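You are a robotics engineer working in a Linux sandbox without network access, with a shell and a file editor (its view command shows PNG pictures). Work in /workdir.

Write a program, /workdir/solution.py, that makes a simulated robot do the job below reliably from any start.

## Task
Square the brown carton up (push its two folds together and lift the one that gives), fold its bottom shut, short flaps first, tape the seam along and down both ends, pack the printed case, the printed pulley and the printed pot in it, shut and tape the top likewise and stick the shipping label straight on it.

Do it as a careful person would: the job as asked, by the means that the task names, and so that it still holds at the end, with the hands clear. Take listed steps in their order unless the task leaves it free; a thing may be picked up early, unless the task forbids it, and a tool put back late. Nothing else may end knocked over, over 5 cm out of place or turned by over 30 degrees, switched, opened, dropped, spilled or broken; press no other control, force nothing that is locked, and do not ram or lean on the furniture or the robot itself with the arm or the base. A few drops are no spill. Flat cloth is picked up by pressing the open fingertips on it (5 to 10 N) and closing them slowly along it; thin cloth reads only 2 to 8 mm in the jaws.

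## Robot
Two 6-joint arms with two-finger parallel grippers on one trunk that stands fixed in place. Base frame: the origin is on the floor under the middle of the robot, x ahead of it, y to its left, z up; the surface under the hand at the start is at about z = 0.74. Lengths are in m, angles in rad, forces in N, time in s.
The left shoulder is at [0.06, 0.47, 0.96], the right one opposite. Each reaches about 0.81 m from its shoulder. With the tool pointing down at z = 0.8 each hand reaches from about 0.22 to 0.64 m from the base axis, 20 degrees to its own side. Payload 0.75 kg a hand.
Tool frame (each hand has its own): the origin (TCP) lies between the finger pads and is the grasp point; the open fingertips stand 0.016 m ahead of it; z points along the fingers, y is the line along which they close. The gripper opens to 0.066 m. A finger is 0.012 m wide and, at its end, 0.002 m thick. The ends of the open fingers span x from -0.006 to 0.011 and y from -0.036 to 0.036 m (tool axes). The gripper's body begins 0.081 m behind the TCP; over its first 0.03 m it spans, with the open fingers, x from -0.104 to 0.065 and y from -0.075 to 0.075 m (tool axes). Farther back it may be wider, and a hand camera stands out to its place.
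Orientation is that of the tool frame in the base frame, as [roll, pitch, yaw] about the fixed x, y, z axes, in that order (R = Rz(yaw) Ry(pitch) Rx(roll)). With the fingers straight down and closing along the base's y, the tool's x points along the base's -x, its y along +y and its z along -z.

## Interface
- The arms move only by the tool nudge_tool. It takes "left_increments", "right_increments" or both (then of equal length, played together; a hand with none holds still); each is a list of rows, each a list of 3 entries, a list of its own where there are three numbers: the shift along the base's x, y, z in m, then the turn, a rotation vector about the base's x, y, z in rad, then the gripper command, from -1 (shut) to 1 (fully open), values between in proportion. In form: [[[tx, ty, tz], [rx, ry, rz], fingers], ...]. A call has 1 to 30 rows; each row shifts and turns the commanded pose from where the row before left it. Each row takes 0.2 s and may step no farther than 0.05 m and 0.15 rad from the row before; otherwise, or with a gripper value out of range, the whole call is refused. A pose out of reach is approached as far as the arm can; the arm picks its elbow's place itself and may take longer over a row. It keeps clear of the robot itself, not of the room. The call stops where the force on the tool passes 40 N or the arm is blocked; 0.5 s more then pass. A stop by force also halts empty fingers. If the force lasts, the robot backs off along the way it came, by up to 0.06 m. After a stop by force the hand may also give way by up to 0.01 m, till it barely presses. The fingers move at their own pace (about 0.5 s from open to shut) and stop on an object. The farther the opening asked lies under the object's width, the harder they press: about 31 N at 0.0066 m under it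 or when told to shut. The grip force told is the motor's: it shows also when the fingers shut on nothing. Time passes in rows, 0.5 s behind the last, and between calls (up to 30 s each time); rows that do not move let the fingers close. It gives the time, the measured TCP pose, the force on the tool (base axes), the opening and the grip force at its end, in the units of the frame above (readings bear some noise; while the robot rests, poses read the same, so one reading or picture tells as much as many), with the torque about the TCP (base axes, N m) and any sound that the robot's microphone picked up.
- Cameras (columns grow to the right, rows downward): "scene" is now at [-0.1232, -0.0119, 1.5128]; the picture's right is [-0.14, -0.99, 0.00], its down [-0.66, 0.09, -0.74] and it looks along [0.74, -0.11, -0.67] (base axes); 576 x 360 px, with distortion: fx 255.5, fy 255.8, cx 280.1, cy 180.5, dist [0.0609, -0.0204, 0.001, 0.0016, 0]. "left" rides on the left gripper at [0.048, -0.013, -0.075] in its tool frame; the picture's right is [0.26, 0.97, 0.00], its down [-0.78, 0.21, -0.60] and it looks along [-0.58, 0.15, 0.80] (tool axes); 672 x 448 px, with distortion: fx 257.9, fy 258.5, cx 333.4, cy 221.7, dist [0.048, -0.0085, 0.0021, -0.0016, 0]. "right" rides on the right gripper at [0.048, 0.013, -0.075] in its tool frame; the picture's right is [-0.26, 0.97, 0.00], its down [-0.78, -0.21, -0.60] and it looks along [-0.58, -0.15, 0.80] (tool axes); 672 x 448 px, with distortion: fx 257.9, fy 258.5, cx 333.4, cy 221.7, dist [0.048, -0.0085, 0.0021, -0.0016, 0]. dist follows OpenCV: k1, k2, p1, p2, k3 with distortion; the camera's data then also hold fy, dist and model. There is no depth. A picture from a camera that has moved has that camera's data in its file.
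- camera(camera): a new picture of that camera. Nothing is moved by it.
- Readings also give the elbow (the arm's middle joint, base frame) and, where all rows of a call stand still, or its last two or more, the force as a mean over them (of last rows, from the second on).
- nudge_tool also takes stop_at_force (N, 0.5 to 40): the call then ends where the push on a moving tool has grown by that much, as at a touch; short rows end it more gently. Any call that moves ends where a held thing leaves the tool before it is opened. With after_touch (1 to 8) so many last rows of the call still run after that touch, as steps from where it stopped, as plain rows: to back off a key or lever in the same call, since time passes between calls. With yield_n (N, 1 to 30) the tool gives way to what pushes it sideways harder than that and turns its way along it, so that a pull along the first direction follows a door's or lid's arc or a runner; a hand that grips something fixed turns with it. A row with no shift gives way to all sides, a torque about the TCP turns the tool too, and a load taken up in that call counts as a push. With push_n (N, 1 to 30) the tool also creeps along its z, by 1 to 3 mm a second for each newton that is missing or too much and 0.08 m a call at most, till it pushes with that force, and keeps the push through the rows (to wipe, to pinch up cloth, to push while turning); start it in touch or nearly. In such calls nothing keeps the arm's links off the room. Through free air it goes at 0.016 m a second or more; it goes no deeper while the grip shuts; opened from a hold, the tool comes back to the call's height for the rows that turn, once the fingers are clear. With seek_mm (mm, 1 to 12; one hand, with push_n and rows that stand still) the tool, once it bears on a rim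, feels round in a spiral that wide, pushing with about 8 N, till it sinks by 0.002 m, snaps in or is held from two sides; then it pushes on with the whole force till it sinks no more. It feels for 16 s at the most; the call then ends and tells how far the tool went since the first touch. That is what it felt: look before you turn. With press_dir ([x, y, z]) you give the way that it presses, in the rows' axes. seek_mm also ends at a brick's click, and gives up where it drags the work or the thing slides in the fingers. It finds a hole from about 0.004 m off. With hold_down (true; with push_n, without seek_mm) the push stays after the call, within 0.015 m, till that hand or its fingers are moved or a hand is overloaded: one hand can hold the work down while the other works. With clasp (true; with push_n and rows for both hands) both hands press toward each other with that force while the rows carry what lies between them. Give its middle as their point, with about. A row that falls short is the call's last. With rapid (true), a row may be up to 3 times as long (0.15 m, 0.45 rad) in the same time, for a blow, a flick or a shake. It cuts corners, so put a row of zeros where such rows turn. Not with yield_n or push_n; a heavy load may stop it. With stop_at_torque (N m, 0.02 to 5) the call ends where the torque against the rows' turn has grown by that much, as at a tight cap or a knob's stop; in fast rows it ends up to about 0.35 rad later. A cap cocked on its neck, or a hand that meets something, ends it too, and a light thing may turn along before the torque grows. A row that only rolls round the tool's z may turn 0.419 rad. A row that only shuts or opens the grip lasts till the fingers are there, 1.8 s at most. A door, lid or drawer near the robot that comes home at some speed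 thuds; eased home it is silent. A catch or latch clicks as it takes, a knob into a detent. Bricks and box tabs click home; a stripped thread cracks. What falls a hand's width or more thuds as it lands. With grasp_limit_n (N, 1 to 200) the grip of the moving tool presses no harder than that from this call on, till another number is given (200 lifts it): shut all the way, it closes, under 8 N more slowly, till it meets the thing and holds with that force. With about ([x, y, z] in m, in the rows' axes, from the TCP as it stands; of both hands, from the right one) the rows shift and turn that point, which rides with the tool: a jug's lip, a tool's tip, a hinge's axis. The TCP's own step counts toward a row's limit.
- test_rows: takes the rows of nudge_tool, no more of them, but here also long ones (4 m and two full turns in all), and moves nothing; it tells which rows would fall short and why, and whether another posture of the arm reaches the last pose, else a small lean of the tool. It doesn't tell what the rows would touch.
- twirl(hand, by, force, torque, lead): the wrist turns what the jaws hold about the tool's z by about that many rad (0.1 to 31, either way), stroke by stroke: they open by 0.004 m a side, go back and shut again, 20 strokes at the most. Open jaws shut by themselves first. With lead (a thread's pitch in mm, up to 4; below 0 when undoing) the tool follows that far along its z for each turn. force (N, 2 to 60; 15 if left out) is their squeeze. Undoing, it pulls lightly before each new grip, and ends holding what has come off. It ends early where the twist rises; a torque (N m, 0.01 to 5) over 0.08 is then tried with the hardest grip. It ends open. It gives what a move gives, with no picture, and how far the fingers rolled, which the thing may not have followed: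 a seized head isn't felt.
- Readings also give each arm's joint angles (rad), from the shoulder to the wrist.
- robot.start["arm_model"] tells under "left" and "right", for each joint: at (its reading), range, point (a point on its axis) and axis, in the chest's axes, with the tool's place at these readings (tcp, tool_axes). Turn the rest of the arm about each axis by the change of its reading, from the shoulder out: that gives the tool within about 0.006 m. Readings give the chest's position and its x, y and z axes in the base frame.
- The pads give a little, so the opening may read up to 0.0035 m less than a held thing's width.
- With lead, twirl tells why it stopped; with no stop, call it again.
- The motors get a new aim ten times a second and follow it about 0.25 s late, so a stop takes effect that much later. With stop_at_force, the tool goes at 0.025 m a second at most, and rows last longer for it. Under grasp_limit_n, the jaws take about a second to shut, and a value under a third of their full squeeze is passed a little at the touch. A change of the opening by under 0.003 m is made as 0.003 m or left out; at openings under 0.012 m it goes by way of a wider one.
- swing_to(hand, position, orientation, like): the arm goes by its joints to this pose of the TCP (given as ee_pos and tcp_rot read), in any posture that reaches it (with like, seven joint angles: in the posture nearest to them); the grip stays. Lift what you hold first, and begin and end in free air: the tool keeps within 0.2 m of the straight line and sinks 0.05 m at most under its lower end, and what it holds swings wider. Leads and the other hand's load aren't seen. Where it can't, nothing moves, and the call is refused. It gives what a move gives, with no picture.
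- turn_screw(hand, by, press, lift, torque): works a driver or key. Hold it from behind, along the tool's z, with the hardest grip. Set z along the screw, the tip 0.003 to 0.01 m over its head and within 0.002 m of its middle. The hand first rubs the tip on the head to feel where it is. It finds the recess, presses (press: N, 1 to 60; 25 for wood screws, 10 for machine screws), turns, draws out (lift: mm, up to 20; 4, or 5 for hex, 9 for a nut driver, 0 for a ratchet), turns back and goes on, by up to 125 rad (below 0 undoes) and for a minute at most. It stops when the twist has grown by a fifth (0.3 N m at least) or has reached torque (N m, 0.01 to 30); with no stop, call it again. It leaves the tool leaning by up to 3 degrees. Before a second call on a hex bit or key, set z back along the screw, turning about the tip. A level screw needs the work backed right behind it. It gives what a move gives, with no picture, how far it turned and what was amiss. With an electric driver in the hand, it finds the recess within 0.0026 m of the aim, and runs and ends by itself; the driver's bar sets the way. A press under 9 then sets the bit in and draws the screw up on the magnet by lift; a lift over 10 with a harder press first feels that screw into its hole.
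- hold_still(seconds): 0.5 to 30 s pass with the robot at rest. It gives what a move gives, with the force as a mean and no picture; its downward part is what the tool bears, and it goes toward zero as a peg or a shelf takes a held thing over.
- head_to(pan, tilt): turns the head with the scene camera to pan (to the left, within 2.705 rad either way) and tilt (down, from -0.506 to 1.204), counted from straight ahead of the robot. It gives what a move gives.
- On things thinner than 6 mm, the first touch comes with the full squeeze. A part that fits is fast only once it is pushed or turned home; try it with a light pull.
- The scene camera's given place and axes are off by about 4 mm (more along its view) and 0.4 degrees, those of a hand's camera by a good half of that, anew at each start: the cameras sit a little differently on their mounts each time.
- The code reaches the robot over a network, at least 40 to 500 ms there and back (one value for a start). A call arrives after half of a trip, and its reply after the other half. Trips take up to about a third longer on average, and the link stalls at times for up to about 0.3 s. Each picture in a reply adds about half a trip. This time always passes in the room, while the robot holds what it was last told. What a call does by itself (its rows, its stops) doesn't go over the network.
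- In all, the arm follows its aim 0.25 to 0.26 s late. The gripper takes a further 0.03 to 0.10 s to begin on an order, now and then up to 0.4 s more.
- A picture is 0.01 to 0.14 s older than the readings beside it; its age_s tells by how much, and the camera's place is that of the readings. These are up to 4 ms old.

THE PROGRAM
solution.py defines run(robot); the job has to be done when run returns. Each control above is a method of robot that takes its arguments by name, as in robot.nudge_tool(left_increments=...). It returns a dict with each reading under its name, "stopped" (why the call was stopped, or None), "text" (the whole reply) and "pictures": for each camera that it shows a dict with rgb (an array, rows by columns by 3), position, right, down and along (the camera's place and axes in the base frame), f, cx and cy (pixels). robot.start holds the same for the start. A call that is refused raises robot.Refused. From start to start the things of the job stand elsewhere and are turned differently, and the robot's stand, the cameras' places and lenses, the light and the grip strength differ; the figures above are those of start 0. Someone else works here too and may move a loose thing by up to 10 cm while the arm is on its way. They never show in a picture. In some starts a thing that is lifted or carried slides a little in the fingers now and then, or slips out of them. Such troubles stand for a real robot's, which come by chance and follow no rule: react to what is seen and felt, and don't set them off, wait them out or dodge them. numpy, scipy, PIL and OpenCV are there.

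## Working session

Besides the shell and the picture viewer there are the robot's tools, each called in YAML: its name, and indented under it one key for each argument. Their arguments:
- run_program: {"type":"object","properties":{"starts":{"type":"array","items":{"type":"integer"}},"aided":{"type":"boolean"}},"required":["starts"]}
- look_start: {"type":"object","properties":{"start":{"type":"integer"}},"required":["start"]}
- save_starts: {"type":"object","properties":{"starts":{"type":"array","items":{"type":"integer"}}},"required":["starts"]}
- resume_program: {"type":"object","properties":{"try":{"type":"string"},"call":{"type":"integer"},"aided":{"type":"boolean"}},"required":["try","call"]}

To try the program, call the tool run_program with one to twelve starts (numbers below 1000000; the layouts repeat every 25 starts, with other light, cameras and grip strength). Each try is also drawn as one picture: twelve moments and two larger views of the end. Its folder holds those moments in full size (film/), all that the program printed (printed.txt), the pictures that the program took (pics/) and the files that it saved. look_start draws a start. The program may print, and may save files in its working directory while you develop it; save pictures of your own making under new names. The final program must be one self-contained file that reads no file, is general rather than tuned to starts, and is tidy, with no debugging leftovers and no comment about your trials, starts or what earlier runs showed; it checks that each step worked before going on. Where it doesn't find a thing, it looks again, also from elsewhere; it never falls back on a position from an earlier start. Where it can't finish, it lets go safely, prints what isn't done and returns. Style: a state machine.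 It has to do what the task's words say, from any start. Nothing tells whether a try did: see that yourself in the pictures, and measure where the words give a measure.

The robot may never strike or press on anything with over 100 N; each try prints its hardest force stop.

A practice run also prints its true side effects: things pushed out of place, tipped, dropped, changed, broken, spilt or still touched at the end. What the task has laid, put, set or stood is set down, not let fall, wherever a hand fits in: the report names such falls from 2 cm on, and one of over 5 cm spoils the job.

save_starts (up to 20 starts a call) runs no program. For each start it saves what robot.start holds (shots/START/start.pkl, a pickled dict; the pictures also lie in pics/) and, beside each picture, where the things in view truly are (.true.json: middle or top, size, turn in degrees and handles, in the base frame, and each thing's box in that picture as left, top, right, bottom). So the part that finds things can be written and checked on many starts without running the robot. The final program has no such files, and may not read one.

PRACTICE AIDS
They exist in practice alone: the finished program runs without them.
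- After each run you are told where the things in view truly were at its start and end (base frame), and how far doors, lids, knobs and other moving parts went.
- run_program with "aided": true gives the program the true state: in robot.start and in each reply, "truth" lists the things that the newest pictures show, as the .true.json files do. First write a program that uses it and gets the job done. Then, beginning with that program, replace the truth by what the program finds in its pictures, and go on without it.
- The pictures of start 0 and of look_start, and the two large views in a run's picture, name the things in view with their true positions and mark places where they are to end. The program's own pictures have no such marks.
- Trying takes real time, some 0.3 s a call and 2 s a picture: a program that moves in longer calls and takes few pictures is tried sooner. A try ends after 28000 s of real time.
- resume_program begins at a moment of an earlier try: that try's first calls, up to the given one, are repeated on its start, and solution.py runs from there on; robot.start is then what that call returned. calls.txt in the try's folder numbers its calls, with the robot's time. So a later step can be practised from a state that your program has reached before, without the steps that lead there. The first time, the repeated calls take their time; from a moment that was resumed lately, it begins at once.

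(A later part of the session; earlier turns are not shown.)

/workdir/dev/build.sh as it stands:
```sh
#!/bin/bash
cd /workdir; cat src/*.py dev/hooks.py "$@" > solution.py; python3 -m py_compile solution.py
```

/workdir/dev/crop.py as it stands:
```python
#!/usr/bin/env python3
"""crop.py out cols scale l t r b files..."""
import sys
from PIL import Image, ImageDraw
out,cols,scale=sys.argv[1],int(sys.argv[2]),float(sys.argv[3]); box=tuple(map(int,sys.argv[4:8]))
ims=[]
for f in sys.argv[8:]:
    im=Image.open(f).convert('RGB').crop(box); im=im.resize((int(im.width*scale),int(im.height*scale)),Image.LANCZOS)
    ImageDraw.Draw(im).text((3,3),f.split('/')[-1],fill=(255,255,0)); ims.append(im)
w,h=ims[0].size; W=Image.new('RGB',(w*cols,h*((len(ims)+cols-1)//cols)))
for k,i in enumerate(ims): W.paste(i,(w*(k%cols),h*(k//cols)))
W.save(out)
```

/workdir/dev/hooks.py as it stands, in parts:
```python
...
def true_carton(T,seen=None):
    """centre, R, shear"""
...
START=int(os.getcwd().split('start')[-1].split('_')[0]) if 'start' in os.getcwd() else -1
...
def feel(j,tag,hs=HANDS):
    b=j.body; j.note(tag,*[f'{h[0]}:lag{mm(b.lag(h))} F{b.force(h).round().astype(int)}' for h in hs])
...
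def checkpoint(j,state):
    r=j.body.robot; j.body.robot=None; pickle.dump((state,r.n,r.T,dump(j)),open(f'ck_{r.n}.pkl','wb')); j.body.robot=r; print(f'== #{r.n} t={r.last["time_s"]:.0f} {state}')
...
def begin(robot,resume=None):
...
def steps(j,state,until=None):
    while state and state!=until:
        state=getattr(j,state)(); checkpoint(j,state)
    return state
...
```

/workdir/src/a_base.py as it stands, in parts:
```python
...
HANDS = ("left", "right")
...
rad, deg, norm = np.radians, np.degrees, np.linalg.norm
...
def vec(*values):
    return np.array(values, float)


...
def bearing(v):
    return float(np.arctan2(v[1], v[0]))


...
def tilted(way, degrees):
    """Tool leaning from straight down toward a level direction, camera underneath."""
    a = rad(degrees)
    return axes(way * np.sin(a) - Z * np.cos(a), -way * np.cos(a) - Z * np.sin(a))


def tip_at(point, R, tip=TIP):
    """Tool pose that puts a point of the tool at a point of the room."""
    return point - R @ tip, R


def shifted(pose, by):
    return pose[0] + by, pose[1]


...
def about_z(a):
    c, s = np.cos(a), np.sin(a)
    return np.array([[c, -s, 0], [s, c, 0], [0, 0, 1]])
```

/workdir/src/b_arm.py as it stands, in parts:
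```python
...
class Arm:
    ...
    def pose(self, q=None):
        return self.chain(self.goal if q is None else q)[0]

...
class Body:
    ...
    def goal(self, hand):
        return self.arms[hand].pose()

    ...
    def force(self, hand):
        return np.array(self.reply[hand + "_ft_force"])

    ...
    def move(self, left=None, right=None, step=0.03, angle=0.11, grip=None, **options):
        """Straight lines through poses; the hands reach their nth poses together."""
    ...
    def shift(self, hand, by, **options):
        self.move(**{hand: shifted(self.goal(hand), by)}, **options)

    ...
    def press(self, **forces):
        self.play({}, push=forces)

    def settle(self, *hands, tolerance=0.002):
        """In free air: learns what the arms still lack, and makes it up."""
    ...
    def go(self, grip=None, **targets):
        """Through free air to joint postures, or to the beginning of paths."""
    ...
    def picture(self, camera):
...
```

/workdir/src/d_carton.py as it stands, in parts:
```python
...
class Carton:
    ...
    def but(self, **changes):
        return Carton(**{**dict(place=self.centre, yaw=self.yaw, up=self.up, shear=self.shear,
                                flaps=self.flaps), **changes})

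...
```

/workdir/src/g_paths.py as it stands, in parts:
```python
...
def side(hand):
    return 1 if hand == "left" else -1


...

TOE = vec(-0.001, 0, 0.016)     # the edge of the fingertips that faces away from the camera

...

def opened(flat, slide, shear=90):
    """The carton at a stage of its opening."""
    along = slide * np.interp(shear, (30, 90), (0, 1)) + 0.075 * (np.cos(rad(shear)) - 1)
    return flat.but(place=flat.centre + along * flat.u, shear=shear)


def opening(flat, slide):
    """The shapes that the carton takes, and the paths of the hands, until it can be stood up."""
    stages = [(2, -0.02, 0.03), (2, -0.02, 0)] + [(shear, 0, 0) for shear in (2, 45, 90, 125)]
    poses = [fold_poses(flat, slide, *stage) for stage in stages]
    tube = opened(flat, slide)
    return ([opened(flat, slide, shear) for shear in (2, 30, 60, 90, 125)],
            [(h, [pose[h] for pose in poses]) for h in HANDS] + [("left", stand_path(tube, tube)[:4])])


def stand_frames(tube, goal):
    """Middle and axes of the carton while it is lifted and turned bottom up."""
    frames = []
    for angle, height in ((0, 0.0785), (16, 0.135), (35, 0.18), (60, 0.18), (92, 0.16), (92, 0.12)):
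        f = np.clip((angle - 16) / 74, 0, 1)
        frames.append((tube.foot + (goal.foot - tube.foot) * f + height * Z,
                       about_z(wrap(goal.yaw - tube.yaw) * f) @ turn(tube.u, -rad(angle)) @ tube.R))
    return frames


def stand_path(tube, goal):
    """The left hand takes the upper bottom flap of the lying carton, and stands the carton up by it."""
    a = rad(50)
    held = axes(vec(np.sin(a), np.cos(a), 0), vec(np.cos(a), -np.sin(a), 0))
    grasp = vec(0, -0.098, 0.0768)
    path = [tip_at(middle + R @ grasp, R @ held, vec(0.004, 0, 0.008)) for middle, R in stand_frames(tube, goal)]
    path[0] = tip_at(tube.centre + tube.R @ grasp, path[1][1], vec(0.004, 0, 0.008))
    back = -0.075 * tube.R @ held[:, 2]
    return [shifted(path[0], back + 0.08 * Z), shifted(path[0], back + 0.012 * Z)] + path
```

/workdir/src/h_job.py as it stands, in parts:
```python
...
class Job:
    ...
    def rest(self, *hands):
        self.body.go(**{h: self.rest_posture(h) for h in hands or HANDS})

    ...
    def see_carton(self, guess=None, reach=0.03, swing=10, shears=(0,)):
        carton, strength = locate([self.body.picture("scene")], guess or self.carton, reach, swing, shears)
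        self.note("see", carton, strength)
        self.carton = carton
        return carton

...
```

View /workdir/runs/062_start1/film.png

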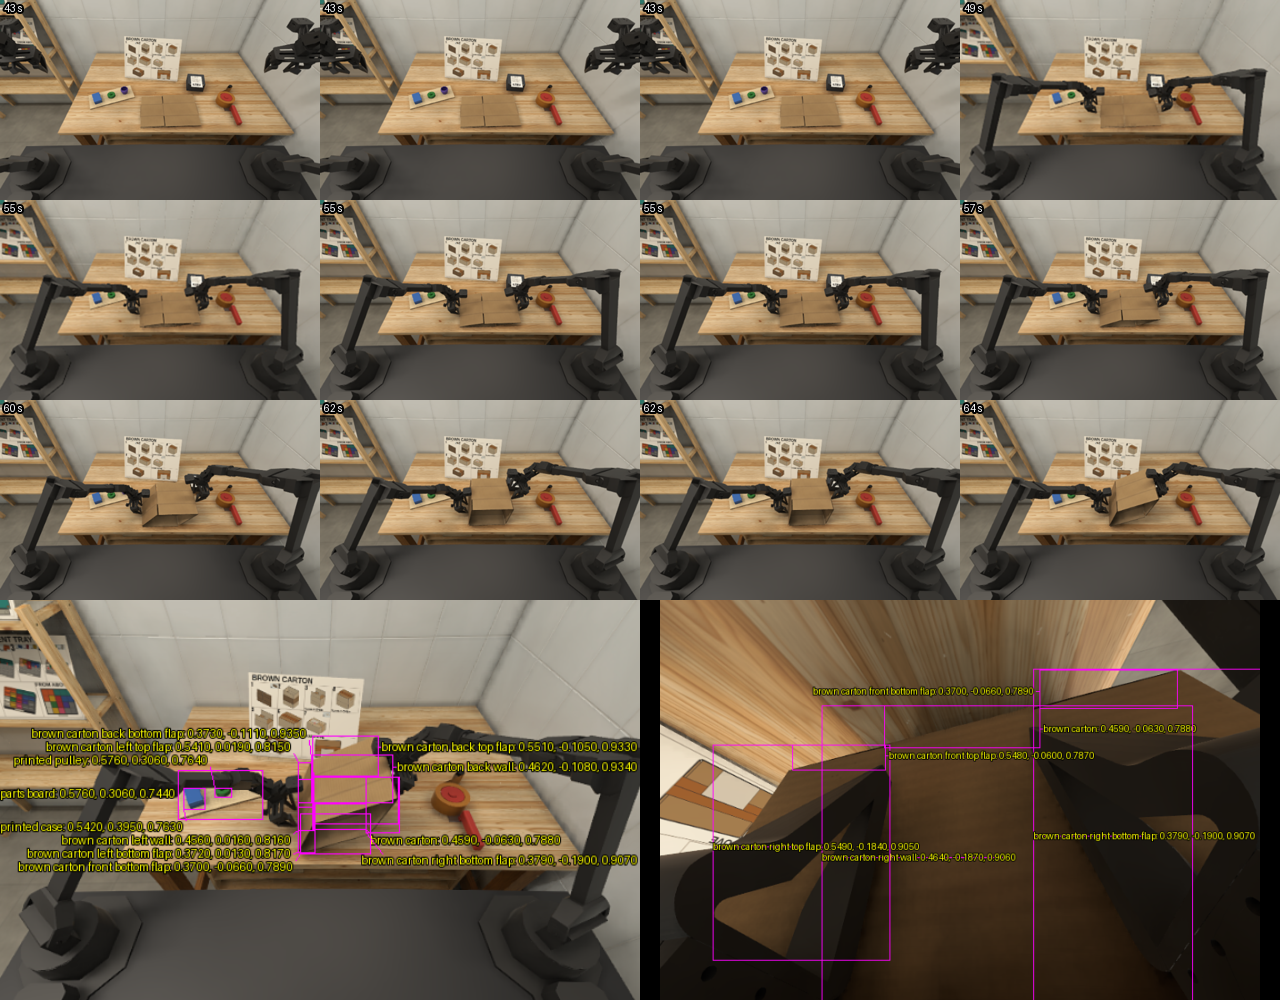

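```bash
cd /workdir; ls runs/062_start1 runs/062_start1/pics | head -40; for r in 019 020 034; do echo == $r; sed -n '/^def run/,$p' runs/${r}_start1/solution.py | head -60; cat runs/${r}_start1/printed.txt | cut -c1-170 | head -40; done
```

```text
runs/062_start1:
037_s.pkl
037_s.png
039_s.pkl
039_s.png
041_s.pkl
041_s.png
043_s.pkl
043_s.png
calls.txt
film
film.png
log.pkl
pics
printed.txt
solution.py

runs/062_start1/pics:
037_scene.json
037_scene.png
047_scene.json
047_scene.png
049_scene.json
049_scene.png
051_scene.json
051_scene.png
053_scene.json
053_scene.png
== 019
def run(robot):
    b=Bot(robot); k=variant(3)
    tl,tr,follow=[(11,11,1),(22,48,0),(22,11,2)][k]; print('variant',tl,tr)
    b.head(-0.1,0.85)
    c=A(*b.T['brown carton']['centre']); c[2]=0.74; a=rad(b.T['brown carton']['yaw'])
    u=A(np.cos(a),np.sin(a),0); v=np.cross(Z,u)
    b.v.update(c=c,u=u,v=v)
    def th(): 
        C=b.T['brown carton']; print(f" #{b.n} th={b.T['left wall']['now']} tilt={C['tilt']} FL={np.round(b.r['left_ft_force'])} FR={np.round(b.r['right_ft_force'])}"); return b.T['left wall']['now']>8
    RL=T(u,rad(tl)); RR=T(-u,rad(tr)); tip=A(0.0,0,0.016)
    L0=c-0.11*u; R0=c+0.26*u
    b.go(left=(L0-0.02*u-RL@tip+0.06*Z,RL), right=(R0+0.02*u-RR@tip+0.06*Z,RR),quiet=True)
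    b.move(left=(L0-0.02*u-RL@tip+0.015*Z,RL), right=(R0+0.02*u-RR@tip+0.015*Z,RR),quiet=True)
    b.raw(left_increments=rows([0,0,0],8),right_increments=rows([0,0,0],8),push_n=3,press_dir=[0,0,-1])
    b.raw(left_increments=rows(0.03*u,6),right_increments=rows(-0.03*u,6),push_n=3,press_dir=[0,0,-1]); th()
    PL=b.pose('left')[0]+RL@tip; PR=b.pose('right')[0]+RR@tip
    b.cmd['left']=(b.pose('left')[0]+0.008*u-0.004*Z,RL); b.cmd['right']=(b.pose('right')[0]-0.008*u-0.004*Z,RR)
    def at(beta,sq):
        be=rad(beta); d=u*np.cos(be)+Z*np.sin(be)
        Rl=T(u,rad(tl+(beta if follow==1 else 0))); Rr=T(-u,rad(tr-(beta if follow else 0)))
        L=np.linalg.norm(PR-PL)
        return dict(left=(PL+sq*d*A(1,1,0)-0.004*Z-Rl@tip,Rl),right=(PL+(L-sq)*d+(PR[2]-PL[2])*Z+(0.01*Z if beta else 0)-Rr@tip,Rr))
    for beta in (6,18,30):
        for sq in (0.012,0.02,0.028,0.036):
            r=b.move(**at(beta,sq),v=0.008,quiet=True)
            if th(): b.snap('left','right','scene'); return
            if r['stopped']:
                for h in H: b.cmd[h]=b.pose(h)
                break
    b.snap('left','right','scene')
variant 11 11
 #5 th=2.0 tilt=0 FL=[-10.  15.   7.] FR=[ -9. -13.   8.]
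 #6 th=2.0 tilt=0 FL=[ 6. -1.  6.] FR=[-1. -0. -6.]
 #7 th=2.0 tilt=0 FL=[-10.  10.   6.] FR=[-3. -2. -4.]
 #8 th=2.0 tilt=0 FL=[-10.  11.   5.] FR=[-5. -3. -3.]
 #9 th=2.0 tilt=0 FL=[-9. 10.  5.] FR=[-7. -5. -0.]
 #10 th=2.0 tilt=0 FL=[  9. -10.   3.] FR=[ 0. -1. -4.]
 #11 th=2.0 tilt=0 FL=[-7.  3.  6.] FR=[-4. -4. -3.]
 #12 th=2.0 tilt=0 FL=[-9.  9.  4.] FR=[-8. -5. -1.]
 #13 th=2.0 tilt=0 FL=[-10.  12.  10.] FR=[-9. -7. -1.]
 #14 th=2.0 tilt=0 FL=[  7. -10.   2.] FR=[-11. -10.  -3.]
 #15 th=2.0 tilt=0 FL=[-5.  1.  6.] FR=[-12. -10.  -3.]
 #16 th=2.0 tilt=0 FL=[-9.  9.  8.] FR=[-12. -11.  -2.]
 #17 th=2.0 tilt=0 FL=[-7.  6.  5.] FR=[-12. -10.  -3.]
== 020
== 034sed: can't read runs/020_start1/solution.py: No such file or directory
cat: runs/020_start1/printed.txt: No such file or directory
sed: can't read runs/034_start1/solution.py: No such file or directory
cat: runs/034_start1/printed.txt: No such file or directory
```

```bash
cd /workdir; for d in runs/020* runs/034*; do echo == $d; sed -n '/^def run/,$p' $d/solution.py | head -40; cat $d/printed.txt | cut -c1-170 | head -24; done; python3 dev/crop.py /tmp/m.png 2 2.5 150 100 400 290 runs/062_start1/0{37,39,41,43}_s.png
```

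```text
== runs/020_start26
def run(robot):
    b=Bot(robot,('019_start26',10)); u=b.v['u']
    def th(tag=''): 
        C=b.T['brown carton']; print(f" #{b.n} {tag} th={b.T['left wall']['now']} c={C['centre']} tilt={C['tilt']} FL={np.round(b.r.get('left_ft_force',0))} FR={np.round(b.r.get('right_ft_force',0))}")
    c=A(*b.T['brown carton']['centre']); Hn=c+0.11*u; tip=A(0,0,0.016)
    RR=b.cmd['right'][1]
    def arc(angs):
        return [(Hn+0.152*(np.cos(rad(a))*u+np.sin(rad(a))*Z)+0.008*Z*(1 if up else -0.5)-0.005*u-RR@tip,RR) for a in angs]
    up=True
    b.move(left=(b.cmd['left'][0]-0.012*u,None),right=arc([25]),v=0.01); th()
    for hold in (0,0,25):
        up=True
        for a in ([35,45,55],[65,75],[85,92]):
            b.move(right=arc(a),v=0.015,quiet=True); th()
        if hold: b.wait(hold); th('held')
        else: b.snap('right','scene')
        up=False
        b.move(right=arc([85,75,65,55,45]),v=0.015,quiet=True); th()
        b.move(right=arc([40,35,30]),v=0.015,quiet=True); th('released')
#11 l [0.457 0.101 0.76 ] e[4. 5. 4.] a[-0.  2.  3.] F[13.  0.  8.] w0.065 0.1
#11 r [ 0.468 -0.28   0.816] e[  4. -14.  -9.] a[-0.  3. -1.] F[ 2. -9. -4.] w0.0661 0.1
 #11  th=21.1 c=[0.456, -0.011, 0.742] tilt=1 FL=[13.  0.  8.] FR=[ 2. -9. -4.]
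 #12  th=53.9 c=[0.457, -0.011, 0.742] tilt=0 FL=[ 4. 10. 14.] FR=[-2. -8.  1.]
 #13  th=71.5 c=[0.459, -0.014, 0.742] tilt=0 FL=[ 3. 11. 11.] FR=[ -5. -17.  -0.]
 #14  th=89.6 c=[0.461, -0.016, 0.742] tilt=0 FL=[-0. 16. 14.] FR=[ -8. -17.   3.]
 #17  th=90.1 c=[0.455, -0.024, 0.742] tilt=0 FL=[-0.  6. 10.] FR=[ 1. -0.  4.]
 #18 released th=90.1 c=[0.455, -0.024, 0.742] tilt=0 FL=[-0.  5. 11.] FR=[ 2. -0.  3.]
 #19  th=90.1 c=[0.455, -0.025, 0.742] tilt=0 FL=[-1.  6. 12.] FR=[ 0.  0. -5.]
 #20  th=90.1 c=[0.455, -0.025, 0.742] tilt=0 FL=[ 1.  5. 11.] FR=[-1. -1. -5.]
 #21  th=95.0 c=[0.458, -0.025, 0.743] tilt=1 FL=[-1. 12. 10.] FR=[-11. -18.   4.]
 #24  th=93.9 c=[0.458, -0.025, 0.742] tilt=0 FL=[ 0.  7. 10.] FR=[2. 2. 3.]
 #25 released th=93.9 c=[0.458, -0.026, 0.742] tilt=0 FL=[-0.  5. 11.] FR=[2. 0. 3.]
 #26  th=93.9 c=[0.458, -0.026, 0.742] tilt=0 FL=[ 1.  4. 11.] FR=[-0. -1. -5.]
 #27  th=93.9 c=[0.457, -0.026, 0.742] tilt=0 FL=[ 0.  5. 11.] FR=[-1. -2. -4.]
 #28  th=95.2 c=[0.458, -0.026, 0.742] tilt=1 FL=[-1. 11. 12.] FR=[-11. -19.   4.]
 #29 held th=96.2 c=[0.459, -0.026, 0.742] tilt=1 FL=[-0. 14. 12.] FR=[ -4. -14.   6.]
 #30  th=94.1 c=[0.458, -0.026, 0.742] tilt=0 FL=[ 2.  4. 10.] FR=[1. 1. 2.]
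 #31 released th=93.9 c=[0.458, -0.026, 0.742] tilt=0 FL=[ 2.  4. 10.] FR=[2. 0. 4.]
== runs/034_start26
def run(robot):
    b=Bot(robot,('020_start26',18))
    b.rel('left',-0.004*Z,quiet=True); b.rel('right',0.05*Z,quiet=True); b.snap('scene'); show(b)
    c,R,th=cframe(b); u=unit(R[:,0]*A(1,1,0)); v=np.cross(Z,u)
    Rt=T(-u,rad(25)); Hn=c*A(1,1,0)+0.7435*Z+0.085*u
    def arc(an,dz): return [hand(Hn+0.15*(np.cos(rad(a))*u+np.sin(rad(a))*Z)+(0.0035+dz)*Z,Rt) for a in an]
    b.go(right=arc([90],0.04)[0],quiet=True)
    d=bias(b,'right',arc([90],0.02)[0]); print(d)
    b.move(right=sh(arc([90],-0.010),d),v=0.01); show(b,'press')
    b.rel('left',-0.03*u+0.02*Z,quiet=True,v=0.01); show(b,'unhook')
    b.rel('left',-0.12*u+0.15*Z,quiet=True); show(b,'away')
    for an in ((95,100),(105,110),(120,130),(140,150),(160,170)):
        b.move(right=sh(arc(an,-0.010),d),v=0.012,quiet=True); show(b,an)
    b.snap('scene')
    for an in ((160,150,140,130),(120,110,100,90)):
        b.move(right=sh(arc(an,0.012),d),v=0.015,quiet=True); show(b,an)
    b.rel('right',0.05*Z,quiet=True); show(b); b.wait(10); b.snap('scene'); show(b)
 #21  th=90 c=[ 0.455 -0.025  0.819] u=[ 0.09 -1.   -0.  ] v=[1.   0.09 0.  ] B:-0/0/1/0 T:0/-0/0/0 [ 0  4 12] [ 0  1 -5]
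[-0.0029  0.0008 -0.0091]
#25 r [ 0.466 -0.11   0.92 ] e[ 6.  2. 26.] a[1. 0. 0.] F[ 1. -2. 20.] w0.065 0.0
 #25 press th=91 c=[ 0.456 -0.024  0.819] u=[ 0.09 -1.   -0.  ] v=[ 1.    0.09 -0.01] B:-0/0/1/0 T:0/-0/1/0 [ 0  7 12] [ 1 -2 20]
 #26 unhook th=94 c=[ 0.455 -0.02   0.818] u=[ 0.09 -1.    0.  ] v=[1.   0.09 0.  ] B:-0/0/1/0 T:0/-0/1/0 [  9 -10   1] [ 3  6 16]
 #27 away th=94 c=[ 0.455 -0.02   0.818] u=[ 0.09 -1.   -0.  ] v=[1.   0.09 0.  ] B:-0/0/1/0 T:0/-0/1/0 [10 -4 -1] [ 1  3 17]
 #28 (95, 100) th=103 c=[ 0.454 -0.009  0.816] u=[ 0.09 -1.    0.  ] v=[1.   0.09 0.  ] B:-0/0/1/0 T:0/-0/1/0 [ 8 -4 -2] [-7 -4 12]
 #29 (105, 110) th=114 c=[0.452 0.004 0.812] u=[ 0.09 -1.   -0.  ] v=[1.   0.09 0.  ] B:-0/0/1/0 T:0/-0/1/0 [ 9 -4 -3] [-6 -4 10]
 #30 (120, 130) th=135 c=[0.454 0.017 0.796] u=[ 0.09 -1.    0.  ] v=[1.   0.09 0.  ] B:-0/0/1/0 T:0/-0/1/0 [ 8 -3 -3] [-11 -13  10]
 #31 (140, 150) th=135 c=[0.46  0.053 0.796] u=[ 0.08 -1.    0.  ] v=[ 1.    0.08 -0.  ] B:-0/0/1/0 T:0/-0/1/0 [ 6 -4 -3] [-12 -22  27]
  STOP stopped in row 3 (right hand): the force on the tool passed its limit at 40 N (the readings are from after the stop); the commanded pose is now the measured one
 #32 (160, 170) th=135 c=[0.461 0.063 0.797] u=[ 0.08 -1.    0.  ] v=[1.   0.08 0.01] B:-0/0/1/0 T:0/-0/1/0 [ 0  0 -1] [13 14  4]
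 #34 (160, 150, 140, 130) th=135 c=[0.445 0.02  0.796] u=[ 0.11 -0.99  0.  ] v=[ 0.99  0.11 -0.  ] B:-0/0/1/0 T:0/-0/1/0 [ 0  0 -1] [12 12  0]
 #35 (120, 110, 100, 90) th=98 c=[ 0.451 -0.032  0.818] u=[ 0.1 -1.   0. ] v=[ 1.   0.1 -0. ] B:-0/0/1/0 T:0/-0/1/0 [0 0 0] [8 8 4]
 #36  th=91 c=[ 0.452 -0.041  0.819] u=[ 0.1  -0.99  0.  ] v=[0.99 0.1  0.  ] B:-0/0/1/0 T:0/-0/?/0 [ 0  0 -1] [ 0  0 -5]
 #38  th=90 c=[ 0.452 -0.042  0.819] u=[ 0.1  -0.99  0.  ] v=[ 0.99  0.1  -0.  ] B:-0/0/?/0 T:0/-0/1/0 [ 0  0 -1] [ 3  2 -2]
```

View /tmp/m.png

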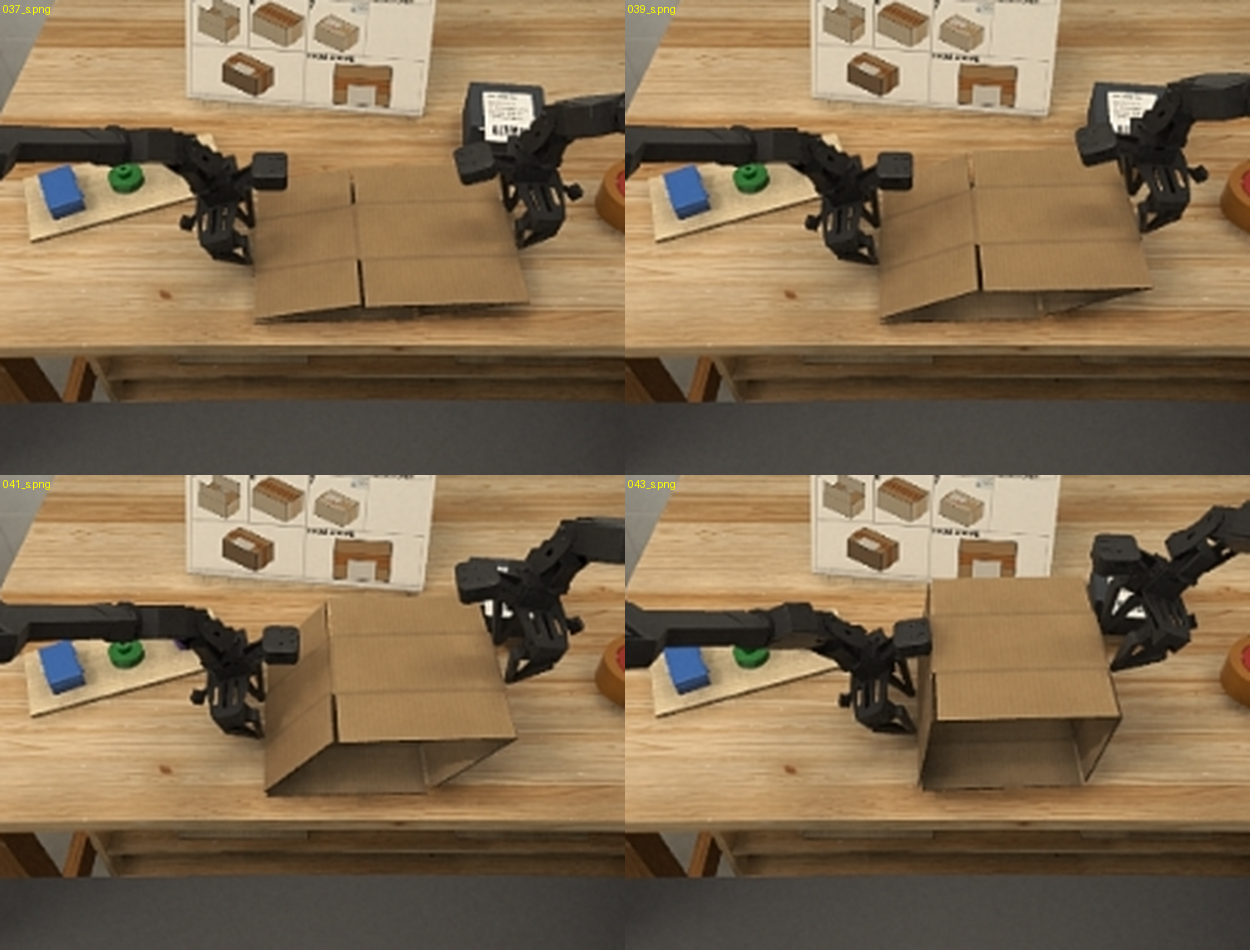

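```bash
cd /workdir; python3 - <<'EOF'
s=open('src/g_paths.py').read()
a=s.index("TOE = vec("); b=s.index("def stand_frames")
s=s[:a]+'''def opened(flat, slide, shear=90):
    """The carton at a stage of its opening. Its front wall slides to the right, which makes room on its left."""
    along = slide * np.interp(shear, (20, 80), (0, 1)) + 0.075 * (np.cos(rad(shear)) - 1)
    return flat.but(place=flat.centre + along * flat.u, shear=shear)


def fold_poses(flat, slide, shear, gap=0.0, lift=0.0):
    """Open fingers at the two folds of the opening carton, so far off them and over them.

    The left fingertips push low on their fold. The right fingers' sloping sides bear on the other
    fold, and more and more from above, so that they can go on alone once the walls stand upright.
    """
    u, a = flat.u, rad(shear)
    left_fold = opened(flat, slide, shear).foot - (0.11 + 0.075 * np.cos(a)) * u
    right_fold = left_fold + (0.22 + 0.15 * np.cos(a) + 0.002 * np.sin(a)) * u + (0.007 + 0.15 * np.sin(a)) * Z
    lean = np.interp(shear, (50, 85), (22, 44))
    depth = np.interp(shear, (2, 45, 70, 135), (0.009, 0.012, 0.02, 0.04))
    return {"left": tip_at(left_fold - gap * u + (lift - 0.002 + 0.01 * np.sin(rad(lean))) * Z,
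                           tilted(u, lean), vec(-0.001, 0, 0.016)),
            "right": tip_at(right_fold + gap * u + lift * Z, tilted(u, np.interp(shear, (20, 85), (-8, 12))),
                            vec(0.009 + 0.3 * depth, 0, 0.016 - depth))}


def opening(flat, slide):
    """The shapes that the carton takes, and the paths of the hands, until it can be stood up."""
    stages = [(2, 0.02, 0.09), (2, 0.02), (2,), (30,), (60,), (85,), (110,), (135,)]
    poses = [fold_poses(flat, slide, *stage) for stage in stages]
    tube = opened(flat, slide)
    return ([opened(flat, slide, shear) for shear in (2, 30, 60, 90, 135)],
            [("left", [pose["left"] for pose in poses[:6]]), ("right", [pose["right"] for pose in poses]),
             ("left", stand_path(tube, tube)[:4])])


'''+s[b:]
open('src/g_paths.py','w').write(s)
EOF
cat > /tmp/x.py <<'EOF'
def run(robot):
    j,st=begin(robot,('060_start%d'%START,{1:29,9:29,20:29,11:38,17:37}[START])); b=j.body
    top,F={1:(135,8),9:(135,8),20:(135,8),11:(135,8),17:(135,8)}[START]
    flat,slide=j.carton,0.1; u=flat.u
    def P(*stages): return {h:[fold_poses(flat,slide,*s)[h] for s in stages] for h in HANDS}
    def squeeze(F,down): return dict(left=F*u,right=-F*u-down*Z)
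    b.go(grip=dict(left=1,right=1),**dict(opening(flat,slide)[1][:2]))
    b.move(**P((2,0.02,0.025))); b.settle(*HANDS)
    b.move(**P((2,0.02)),step=0.012); feel(j,'down')
    b.move(**P((2,)),step=0.01); feel(j,'in')
    b.press(**squeeze(F,0)); feel(j,'press')
    for sh,f,d in ((12,F,0),(25,F,1),(45,7,2),(65,6,3),(85,5,7)):
        b.move(**P((sh,)),step=0.01,push=squeeze(f,d)); b.picture('scene'); feel(j,sh)
    b.move(left=P((85,0.03,0.015),(85,0.1,0.1))['left'],push=dict(left=0*u)); feel(j,'away')
    for sh in (100,115,top):
        b.move(right=P((sh,))['right'],step=0.012,push=dict(right=-4*u-8*Z)); b.picture('scene'); feel(j,sh)
    b.move(right=P((120,),(105,),(90,),(80,0.01))['right'],step=0.015,push=dict(right=0*u)); b.picture('scene'); feel(j,'back')
    b.shift('right',0.1*Z+0.03*u); j.rest()
    j.slide=slide; j.see_carton(opened(flat,slide,88),0.04,12,(-20,-10,0,10)); checkpoint(j,'stand_up')
EOF
dev/build.sh /tmp/x.py
```

```text
(no output)
```

resume_program:
  try: "runs/060_start1"
  call: 29
  aided: true

```text
start 1: the program crashed; ended at 60 s after 11 calls; force stops 1, the hardest at 40 N; side effects: carton right is still touched; carton back is still touched; carton left is still touched; picture: runs/063_start1/film.png
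truly, at the start (base frame, m): brown carton middle [0.452, -0.015, 0.742], turned -88.0 degrees; printed case middle [0.542, 0.395, 0.763], turned -153.0 degrees; brown carton inside top [0.407, -0.016, 0.818], turned -88.0 degrees; printed pulley middle [0.576, 0.306, 0.764], turned -159.0 degrees; printed pot middle [0.609, 0.218, 0.769], turned -159.0 degrees; shipping label middle [0.654, -0.294, 0.815], turned -97.0 degrees; brown carton back bottom flap middle [0.368, -0.168, 0.751], turned to 0.0 degrees (shut 90.0, open 0.0); brown carton back wall middle [0.457, -0.165, 0.751], turned to 178.0 degrees (shut 90.0, open 0.0); brown carton front bottom flap middle [0.363, -0.018, 0.742], turned to 0.0 degrees (shut 90.0, open 0.0); brown carton left bottom flap middle [0.366, 0.017, 0.748], turned to 0.0 degrees (shut 90.0, open 0.0); brown carton left wall middle [0.451, 0.02, 0.748], turned to 2.0 degrees (shut 90.0, open 0.0); parts board middle [0.576, 0.306, 0.744], turned -159.0 degrees; brown carton back top flap middle [0.546, -0.162, 0.751], turned to 0.0 degrees (shut 90.0, open 0.0); brown carton left top flap middle [0.535, 0.023, 0.748], turned to 0.0 degrees (shut 90.0, open 0.0); brown carton front top flap middle [0.541, -0.012, 0.742], turned to 0.0 degrees (shut 90.0, open 0.0)
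truly, at the end (base frame, m): printed case middle [0.542, 0.395, 0.763], turned -153.0 degrees; brown carton inside top [0.418, -0.018, 0.847], turned -88.0 degrees; printed pulley middle [0.576, 0.306, 0.764], turned -159.0 degrees; printed pot middle [0.609, 0.218, 0.769], turned -159.0 degrees; shipping label middle [0.654, -0.294, 0.815], turned -97.0 degrees; brown carton left wall middle [0.463, -0.002, 0.77], turned to 2.0 degrees (shut 90.0, open 0.0); brown carton left top flap middle [0.548, 0.001, 0.77], turned to 0.0 degrees (shut 90.0, open 0.0); brown carton left bottom flap middle [0.378, -0.005, 0.769], turned to 0.0 degrees (shut 90.0, open 0.0); brown carton back wall middle [0.468, -0.179, 0.823], turned to 178.0 degrees (shut 90.0, open 0.0); brown carton front top flap middle [0.553, -0.035, 0.773], turned to 0.1 degrees (shut 90.0, open 0.0); brown carton front bottom flap middle [0.375, -0.04, 0.773], turned to 0.0 degrees (shut 90.0, open 0.0); brown carton back bottom flap middle [0.38, -0.182, 0.823], turned to 0.0 degrees (shut 90.0, open 0.0); brown carton back top flap middle [0.557, -0.176, 0.823], turned to 0.0 degrees (shut 90.0, open 0.0); red tape gun middle [0.487, -0.476, 0.769], turned -1.0 degrees; label feeder middle [0.68, -0.297, 0.777], turned -97.0 degrees; parts board middle [0.576, 0.306, 0.744], turned -159.0 degrees
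truly, parts that move: brown carton back bottom flap turns from 90 (shut) to 0 (open) degrees: 0 at the start, 0 to 0 on the way, 0 at the end; brown carton back wall turns from 90 (shut) to 0 (open) degrees: 178 at the start, 178 to 178 on the way, 178 at the end; brown carton front bottom flap turns from 90 (shut) to 0 (open) degrees: 0 at the start, 0 to 0 on the way, 0 at the end; brown carton left bottom flap turns from 90 (shut) to 0 (open) degrees: 0 at the start, 0 to 0 on the way, 0 at the end; brown carton left wall turns from 90 (shut) to 0 (open) degrees: 2 at the start, 2 to 2 on the way, 2 at the end; brown carton back top flap turns from 90 (shut) to 0 (open) degrees: 0 at the start, 0 to 0 on the way, 0 at the end; brown carton left top flap turns from 90 (shut) to 0 (open) degrees: 0 at the start, 0 to 0 on the way, 0 at the end; brown carton front top flap turns from 90 (shut) to 0 (open) degrees: 0 at the start, 0 to 0.1 on the way, 0.1 at the end
#33 down l:lag[0 2 2] F[-4  4  7] r:lag[3 2 2] F[-1 -1  3]  T:[454 -89 747] y-88 s2 u_z-0.00 v_z-0.01
#34 in l:lag[4 6 1] F[-8  8  2] r:lag[ 2 -3  1] F[-10  -5   4]  T:[454 -89 747] y-88 s2 u_z-0.00 v_z-0.01
#35 press l:lag[4 2 2] F[-13  23   6] r:lag[3 0 1] F[ -2 -16   6]  T:[455 -88 747] y-88 s2 u_z-0.00 v_z-0.01
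#37 12 l:lag[4 2 2] F[-6 18  4] r:lag[ 3 -2 -1] F[ -1 -15  -7]  T:[455 -88 759] y-88 s2 u_z0.06 v_z-0.01
#39 25 l:lag[5 6 1] F[-12  25   8] r:lag[ 4 -4  1] F[  0 -14  -6]  T:[457 -91 775] y-88 s2 u_z0.15 v_z-0.00
Traceback (most recent call last):
  File "solution.py", line 1172, in run
    b.move(**P((sh,)),step=0.01,push=squeeze(f,d)); b.picture('scene'); feel(j,sh)
    ~~~~~~^^^^^^^^^^^^^^^^^^^^^^^^^^^^^^^^^^^^^^^^
  File "solution.py", line 290, in move
    self.play(paths, grip, **options)
    ~~~~~~~~~^^^^^^^^^^^^^^^^^^^^^^^^
  File "solution.py", line 271, in play
    raise Failed("an arm was stopped: %s" % (self.reply["stopped"] or "out of reach"))
<run_path>.Failed: an arm was stopped: stopped in row 5 (left hand): the force on the tool passed its limit at 40 N (the readings are from after the stop); the commanded pose is now the measured one
```

```bash
cd /workdir; cat > /tmp/x.py <<'EOF'
def run(robot):
    j,st=begin(robot); b=j.body; steps(j,st,'open_up')
    flat=j.carton; u=flat.u
    def shear():
        t=true_carton(b.robot.T,b.robot.seen); return t[2] if t else -1
    def poses(sh,gap,lift,L,Rr):
        a=rad(sh); lf=flat.foot-0.185*u; rf=lf+(0.22+0.15*np.cos(a))*u+(0.007+0.15*np.sin(a))*Z
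        if L>0: l=tip_at(lf-gap*u+(lift-0.002+0.01*np.sin(rad(L)))*Z,tilted(u,L),vec(-0.001,0,0.016))
        else: l=tip_at(lf-gap*u+(lift-0.002+0.004*np.sin(rad(-L)))*Z,tilted(u,-L)@about_z(-np.pi/2),vec(0.004,-0.002,0.016))
        if Rr[0]=='in': r=tip_at(rf+gap*u+lift*Z,tilted(u,Rr[1]),vec(0.0117,0,0.007))
        else: r=tip_at(rf+gap*u+(lift-0.009+0.01*np.sin(rad(Rr[1])))*Z,tilted(-u,Rr[1]),vec(-0.001,0,0.016))
        return dict(left=l,right=r)
    V=[(22,('in',-8)),(17,('in',-8)),(28,('in',-8)),(22,('in',0)),(22,('in',-15)),(-32,('in',-8)),(-32,('in',0)),(-32,('out',45)),(22,('out',45)),(22,('out',5))]
    for L,Rr in V:
      try:
        t=true_carton(b.robot.T,b.robot.seen); flat=flat.but(place=t[0],yaw=bearing(t[1][:,0])); u=flat.u
        b.go(grip=dict(left=1 if L>0 else -1,right=1),**poses(2,0.02,0.05,L,Rr))
        b.move(**poses(2,0.02,0.025,L,Rr)); b.settle(*HANDS)
        b.move(**poses(2,0.02,0,L,Rr),step=0.012); b.move(**poses(2,0,0,L,Rr),step=0.01,push=dict(left=5*u,right=-5*u))
        b.move(**poses(11,0,0,L,Rr),step=0.01); o=[]
        for F in (7,9,11,13,15,17):
            b.press(left=F*u,right=-F*u); b.picture('scene') if shear()<0 else 0
            o.append(f'{F}:{shear():.0f}({norm(b.force("left")):.0f},{norm(b.force("right")):.0f})')
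            if shear()>8 or max(norm(b.force(h)) for h in HANDS)>34: break
        print(L,Rr,*o)
        b.move(**poses(2,0,0,L,Rr),step=0.01,push=dict(left=3*u,right=-3*u))
        b.move(**poses(2,0.02,0.003,L,Rr),push=dict(left=0*u,right=0*u)); b.move(**poses(2,0.02,0.05,L,Rr))
      except Failed as e:
        print(L,Rr,str(e)[:60]); b.move(**{h:shifted(b.goal(h),0.04*Z-0.02*side(h)*u) for h in HANDS})
EOF
dev/build.sh /tmp/x.py
```

```text
(no output)
```

run_program:
  starts: [1,9]
  aided: true

```text
start 1: the program crashed; ended at 43 s after 29 calls; force stops 0; side effects: none; picture: runs/064_start1/film.png
truly, at the start (base frame, m): brown carton middle [0.452, -0.015, 0.742], turned -88.0 degrees; printed case middle [0.542, 0.395, 0.763], turned -153.0 degrees; brown carton inside top [0.407, -0.016, 0.818], turned -88.0 degrees; printed pulley middle [0.576, 0.306, 0.764], turned -159.0 degrees; printed pot middle [0.609, 0.218, 0.769], turned -159.0 degrees; shipping label middle [0.654, -0.294, 0.815], turned -97.0 degrees; brown carton back bottom flap middle [0.368, -0.168, 0.751], turned to 0.0 degrees (shut 90.0, open 0.0); brown carton back wall middle [0.457, -0.165, 0.751], turned to 178.0 degrees (shut 90.0, open 0.0); brown carton front bottom flap middle [0.363, -0.018, 0.742], turned to 0.0 degrees (shut 90.0, open 0.0); brown carton left bottom flap middle [0.366, 0.017, 0.748], turned to 0.0 degrees (shut 90.0, open 0.0); brown carton left wall middle [0.451, 0.02, 0.748], turned to 2.0 degrees (shut 90.0, open 0.0); parts board middle [0.576, 0.306, 0.744], turned -159.0 degrees; brown carton back top flap middle [0.546, -0.162, 0.751], turned to 0.0 degrees (shut 90.0, open 0.0); brown carton left top flap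 middle [0.535, 0.023, 0.748], turned to 0.0 degrees (shut 90.0, open 0.0); brown carton front top flap middle [0.541, -0.012, 0.742], turned to 0.0 degrees (shut 90.0, open 0.0)
truly, at the end (base frame, m): brown carton middle [0.452, -0.015, 0.742], turned -88.0 degrees; printed case middle [0.542, 0.395, 0.763], turned -153.0 degrees; brown carton inside top [0.407, -0.016, 0.818], turned -88.0 degrees; printed pulley middle [0.576, 0.306, 0.764], turned -159.0 degrees; printed pot middle [0.609, 0.218, 0.769], turned -159.0 degrees; shipping label middle [0.654, -0.294, 0.815], turned -97.0 degrees; red tape gun middle [0.487, -0.476, 0.769], turned -1.0 degrees
truly, parts that move: brown carton back bottom flap turns from 90 (shut) to 0 (open) degrees: 0 at the start, 0 to 0 on the way, 0 at the end; brown carton back wall turns from 90 (shut) to 0 (open) degrees: 178 at the start, 178 to 178 on the way, 178 at the end; brown carton front bottom flap turns from 90 (shut) to 0 (open) degrees: 0 at the start, 0 to 0 on the way, 0 at the end; brown carton left bottom flap turns from 90 (shut) to 0 (open) degrees: 0 at the start, 0 to 0 on the way, 0 at the end; brown carton left wall turns from 90 (shut) to 0 (open) degrees: 2 at the start, 2 to 2 on the way, 2 at the end; brown carton back top flap turns from 90 (shut) to 0 (open) degrees: 0 at the start, 0 to 0 on the way, 0 at the end; brown carton left top flap turns from 90 (shut) to 0 (open) degrees: 0 at the start, 0 to 0 on the way, 0 at the end; brown carton front top flap turns from 90 (shut) to 0 (open) degrees: 0 at the start, 0 to 0 on the way, 0 at the end
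#29 survey [636, 352] 0.535 0.316 [-5 -4  0] 
== #29 t=43 place_flat
#29 goal C[451 -90]y-88s2 0.06 
== #29 t=43 open_up
Traceback (most recent call last):
  File "solution.py", line 1175, in run
    t=true_carton(b.robot.T,b.robot.seen); flat=flat.but(place=t[0],yaw=bearing(t[1][:,0])); u=flat.u
                                                               ~^^^
TypeError: 'NoneType' object is not subscriptable

start 9: the program crashed; ended at 48 s after 29 calls; force stops 0; side effects: none; picture: runs/064_start9/film.png
truly, at the start (base frame, m): brown carton middle [0.394, -0.103, 0.742], turned -89.0 degrees; printed case middle [0.413, 0.246, 0.763], turned -13.0 degrees; brown carton inside top [0.35, -0.104, 0.818], turned -89.0 degrees; printed pulley middle [0.444, 0.335, 0.764], turned -19.0 degrees; printed pot middle [0.474, 0.425, 0.769], turned -19.0 degrees; shipping label middle [0.663, -0.28, 0.815], turned -104.0 degrees; brown carton left bottom flap middle [0.309, -0.069, 0.748], turned to 0.0 degrees (shut 90.0, open 0.0); brown carton left wall middle [0.394, -0.068, 0.748], turned to 2.0 degrees (shut 90.0, open 0.0); brown carton front bottom flap middle [0.305, -0.104, 0.742], turned to 0.0 degrees (shut 90.0, open 0.0); parts board middle [0.444, 0.335, 0.744], turned -19.0 degrees; brown carton left top flap middle [0.479, -0.067, 0.748], turned to 0.0 degrees (shut 90.0, open 0.0); brown carton back bottom flap middle [0.307, -0.254, 0.751], turned to 0.0 degrees (shut 90.0, open 0.0); brown carton front top flap middle [0.483, -0.102, 0.742], turned to 0.0 degrees (shut 90.0, open 0.0); brown carton back wall middle [0.396, -0.253, 0.751], turned to 178.0 degrees (shut 90.0, open 0.0); brown carton back top flap middle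 [0.485, -0.252, 0.751], turned to 0.0 degrees (shut 90.0, open 0.0)
truly, at the end (base frame, m): brown carton middle [0.394, -0.103, 0.742], turned -89.0 degrees; printed case middle [0.413, 0.246, 0.763], turned -13.0 degrees; brown carton inside top [0.35, -0.104, 0.818], turned -89.0 degrees; printed pulley middle [0.444, 0.335, 0.764], turned -19.0 degrees; printed pot middle [0.474, 0.425, 0.769], turned -19.0 degrees; shipping label middle [0.663, -0.28, 0.815], turned -104.0 degrees; red tape gun middle [0.492, -0.461, 0.769], turned -2.0 degrees; parts board middle [0.444, 0.335, 0.744], turned -19.0 degrees
truly, parts that move: brown carton left bottom flap turns from 90 (shut) to 0 (open) degrees: 0 at the start, 0 to 0 on the way, 0 at the end; brown carton left wall turns from 90 (shut) to 0 (open) degrees: 2 at the start, 2 to 2 on the way, 2 at the end; brown carton front bottom flap turns from 90 (shut) to 0 (open) degrees: 0 at the start, 0 to 0 on the way, 0 at the end; brown carton left top flap turns from 90 (shut) to 0 (open) degrees: 0 at the start, 0 to 0 on the way, 0 at the end; brown carton back bottom flap turns from 90 (shut) to 0 (open) degrees: 0 at the start, 0 to 0 on the way, 0 at the end; brown carton front top flap turns from 90 (shut) to 0 (open) degrees: 0 at the start, 0 to 0 on the way, 0 at the end; brown carton back wall turns from 90 (shut) to 0 (open) degrees: 178 at the start, 178 to 178 on the way, 178 at the end; brown carton back top flap turns from 90 (shut) to 0 (open) degrees: 0 at the start, 0 to 0 on the way, 0 at the end
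#29 survey [648, 654] 0.509 0.311 [2 2 0] 
== #29 t=47 place_flat
#29 goal C[ 397 -176]y-89s2 0.06 
== #29 t=47 open_up
Traceback (most recent call last):
  File "solution.py", line 1175, in run
    t=true_carton(b.robot.T,b.robot.seen); flat=flat.but(place=t[0],yaw=bearing(t[1][:,0])); u=flat.u
                                                               ~^^^
TypeError: 'NoneType' object is not subscriptable
```

```bash
cd /workdir; python3 - <<'EOF'
s=open('/tmp/x.py').read()
s=s.replace("j,st=begin(robot); b=j.body; steps(j,st,'open_up')","j,st=begin(robot,('064_start%d'%START,29)); b=j.body")
s=s.replace("flat=flat.but(place=t[0],yaw=bearing(t[1][:,0])); u=flat.u","flat=flat.but(place=t[0],yaw=bearing(t[1][:,0])) if t else flat; u=flat.u")
open('/tmp/x.py','w').write(s)
EOF
dev/build.sh /tmp/x.py
```

```text
(no output)
```

resume_program:
  try: "runs/064_start1"
  call: 29
  aided: true

```text
start 1: the program ran to its end; ended at 254 s after 155 calls; force stops 0; side effects: none; picture: runs/065_start1/film.png
truly, at the start (base frame, m): brown carton middle [0.452, -0.015, 0.742], turned -88.0 degrees; printed case middle [0.542, 0.395, 0.763], turned -153.0 degrees; brown carton inside top [0.407, -0.016, 0.818], turned -88.0 degrees; printed pulley middle [0.576, 0.306, 0.764], turned -159.0 degrees; printed pot middle [0.609, 0.218, 0.769], turned -159.0 degrees; shipping label middle [0.654, -0.294, 0.815], turned -97.0 degrees; brown carton back bottom flap middle [0.368, -0.168, 0.751], turned to 0.0 degrees (shut 90.0, open 0.0); brown carton back wall middle [0.457, -0.165, 0.751], turned to 178.0 degrees (shut 90.0, open 0.0); brown carton front bottom flap middle [0.363, -0.018, 0.742], turned to 0.0 degrees (shut 90.0,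 open 0.0); brown carton left bottom flap middle [0.366, 0.017, 0.748], turned to 0.0 degrees (shut 90.0, open 0.0); brown carton left wall middle [0.451, 0.02, 0.748], turned to 2.0 degrees (shut 90.0, open 0.0); parts board middle [0.576, 0.306, 0.744], turned -159.0 degrees; brown carton back top flap middle [0.546, -0.162, 0.751], turned to 0.0 degrees (shut 90.0, open 0.0); brown carton left top flap middle [0.535, 0.023, 0.748], turned to 0.0 degrees (shut 90.0, open 0.0); brown carton front top flap middle [0.541, -0.012, 0.742], turned to 0.0 degrees (shut 90.0, open 0.0)
truly, at the end (base frame, m): brown carton middle [-0.004, 0.299, 0.044], turned -18.0 degrees; printed case middle [0.544, 0.434, 0.763], turned -149.0 degrees; printed pulley middle [0.586, 0.35, 0.764], turned -155.0 degrees; printed pot middle [0.628, 0.265, 0.769], turned -155.0 degrees; shipping label middle [0.654, -0.294, 0.815], turned -97.0 degrees; parts board middle [0.587, 0.352, 0.744], turned -154.0 degrees; label feeder middle [0.68, -0.297, 0.777], turned -97.0 degrees; red tape gun middle [0.487, -0.476, 0.769], turned -1.0 degrees; leaflet middle [0.856, 0.023, 0.873], turned -97.0 degrees
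truly, parts that move: brown carton back bottom flap turns from 90 (shut) to 0 (open) degrees: 0 at the start, -1.5 to 0.1 on the way, -1 at the end; brown carton back wall turns from 90 (shut) to 0 (open) degrees: 178 at the start, 169.5 to 178 on the way, 178 at the end; brown carton front bottom flap turns from 90 (shut) to 0 (open) degrees: 0 at the start, 0 to 1.9 on the way, 0.8 at the end; brown carton left bottom flap turns from 90 (shut) to 0 (open) degrees: 0 at the start, -1.4 to 0 on the way, -0.8 at the end; brown carton left wall turns from 90 (shut) to 0 (open) degrees: 2 at the start, 2 to 10.5 on the way, 2 at the end; brown carton back top flap turns from 90 (shut) to 0 (open) degrees: 0 at the start, -0.1 to 0.1 on the way, -0.1 at the end; brown carton left top flap turns from 90 (shut) to 0 (open) degrees: 0 at the start, -3.7 to 0.7 on the way, -0.7 at the end; brown carton front top flap turns from 90 (shut) to 0 (open) degrees: 0 at the start, -0.3 to 4.4 on the way, 0.8 at the end
22 ('in', -8) 7:2(16,16) 9:2(25,17) 11:2(26,20) 13:2(25,23) 15:2(30,25) 17:2(26,26)
17 ('in', -8) 7:2(16,15) 9:2(20,18) 11:10(21,16)
28 ('in', -8) 7:2(25,16) 9:2(22,21) 11:2(29,22) 13:2(29,24) 15:2(27,25) 17:2(12,9)
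22 ('in', 0) 7:2(19,18) 9:2(23,20) 11:10(26,21)
22 ('in', -15) 7:2(21,15) 9:2(21,19) 11:2(33,26) 13:2(28,29) 15:2(33,30) 17:2(35,33)
-32 ('in', -8) 7:2(8,9) 9:2(5,8) 11:2(8,11) 13:2(10,9) 15:2(7,8) 17:2(9,9)
-32 ('in', 0) 7:2(17,14) 9:2(22,18) 11:2(19,23) 13:2(24,27) 15:2(28,32) 17:2(30,29)
-32 ('out', 45) 7:2(15,13) 9:2(21,16) 11:2(24,19) 13:9(24,25)
22 ('out', 45) 7:2(12,9) 9:2(12,6) 11:2(9,5) 13:2(4,7) 15:2(3,6) 17:2(4,5)
  #162>> heard: thud, thud
22 ('out', 5) 7:-1(7,10) 9:-1(4,10) 11:-1(4,5) 13:-1(1,6) 15:-1(3,5) 17:-1(6,6)
```

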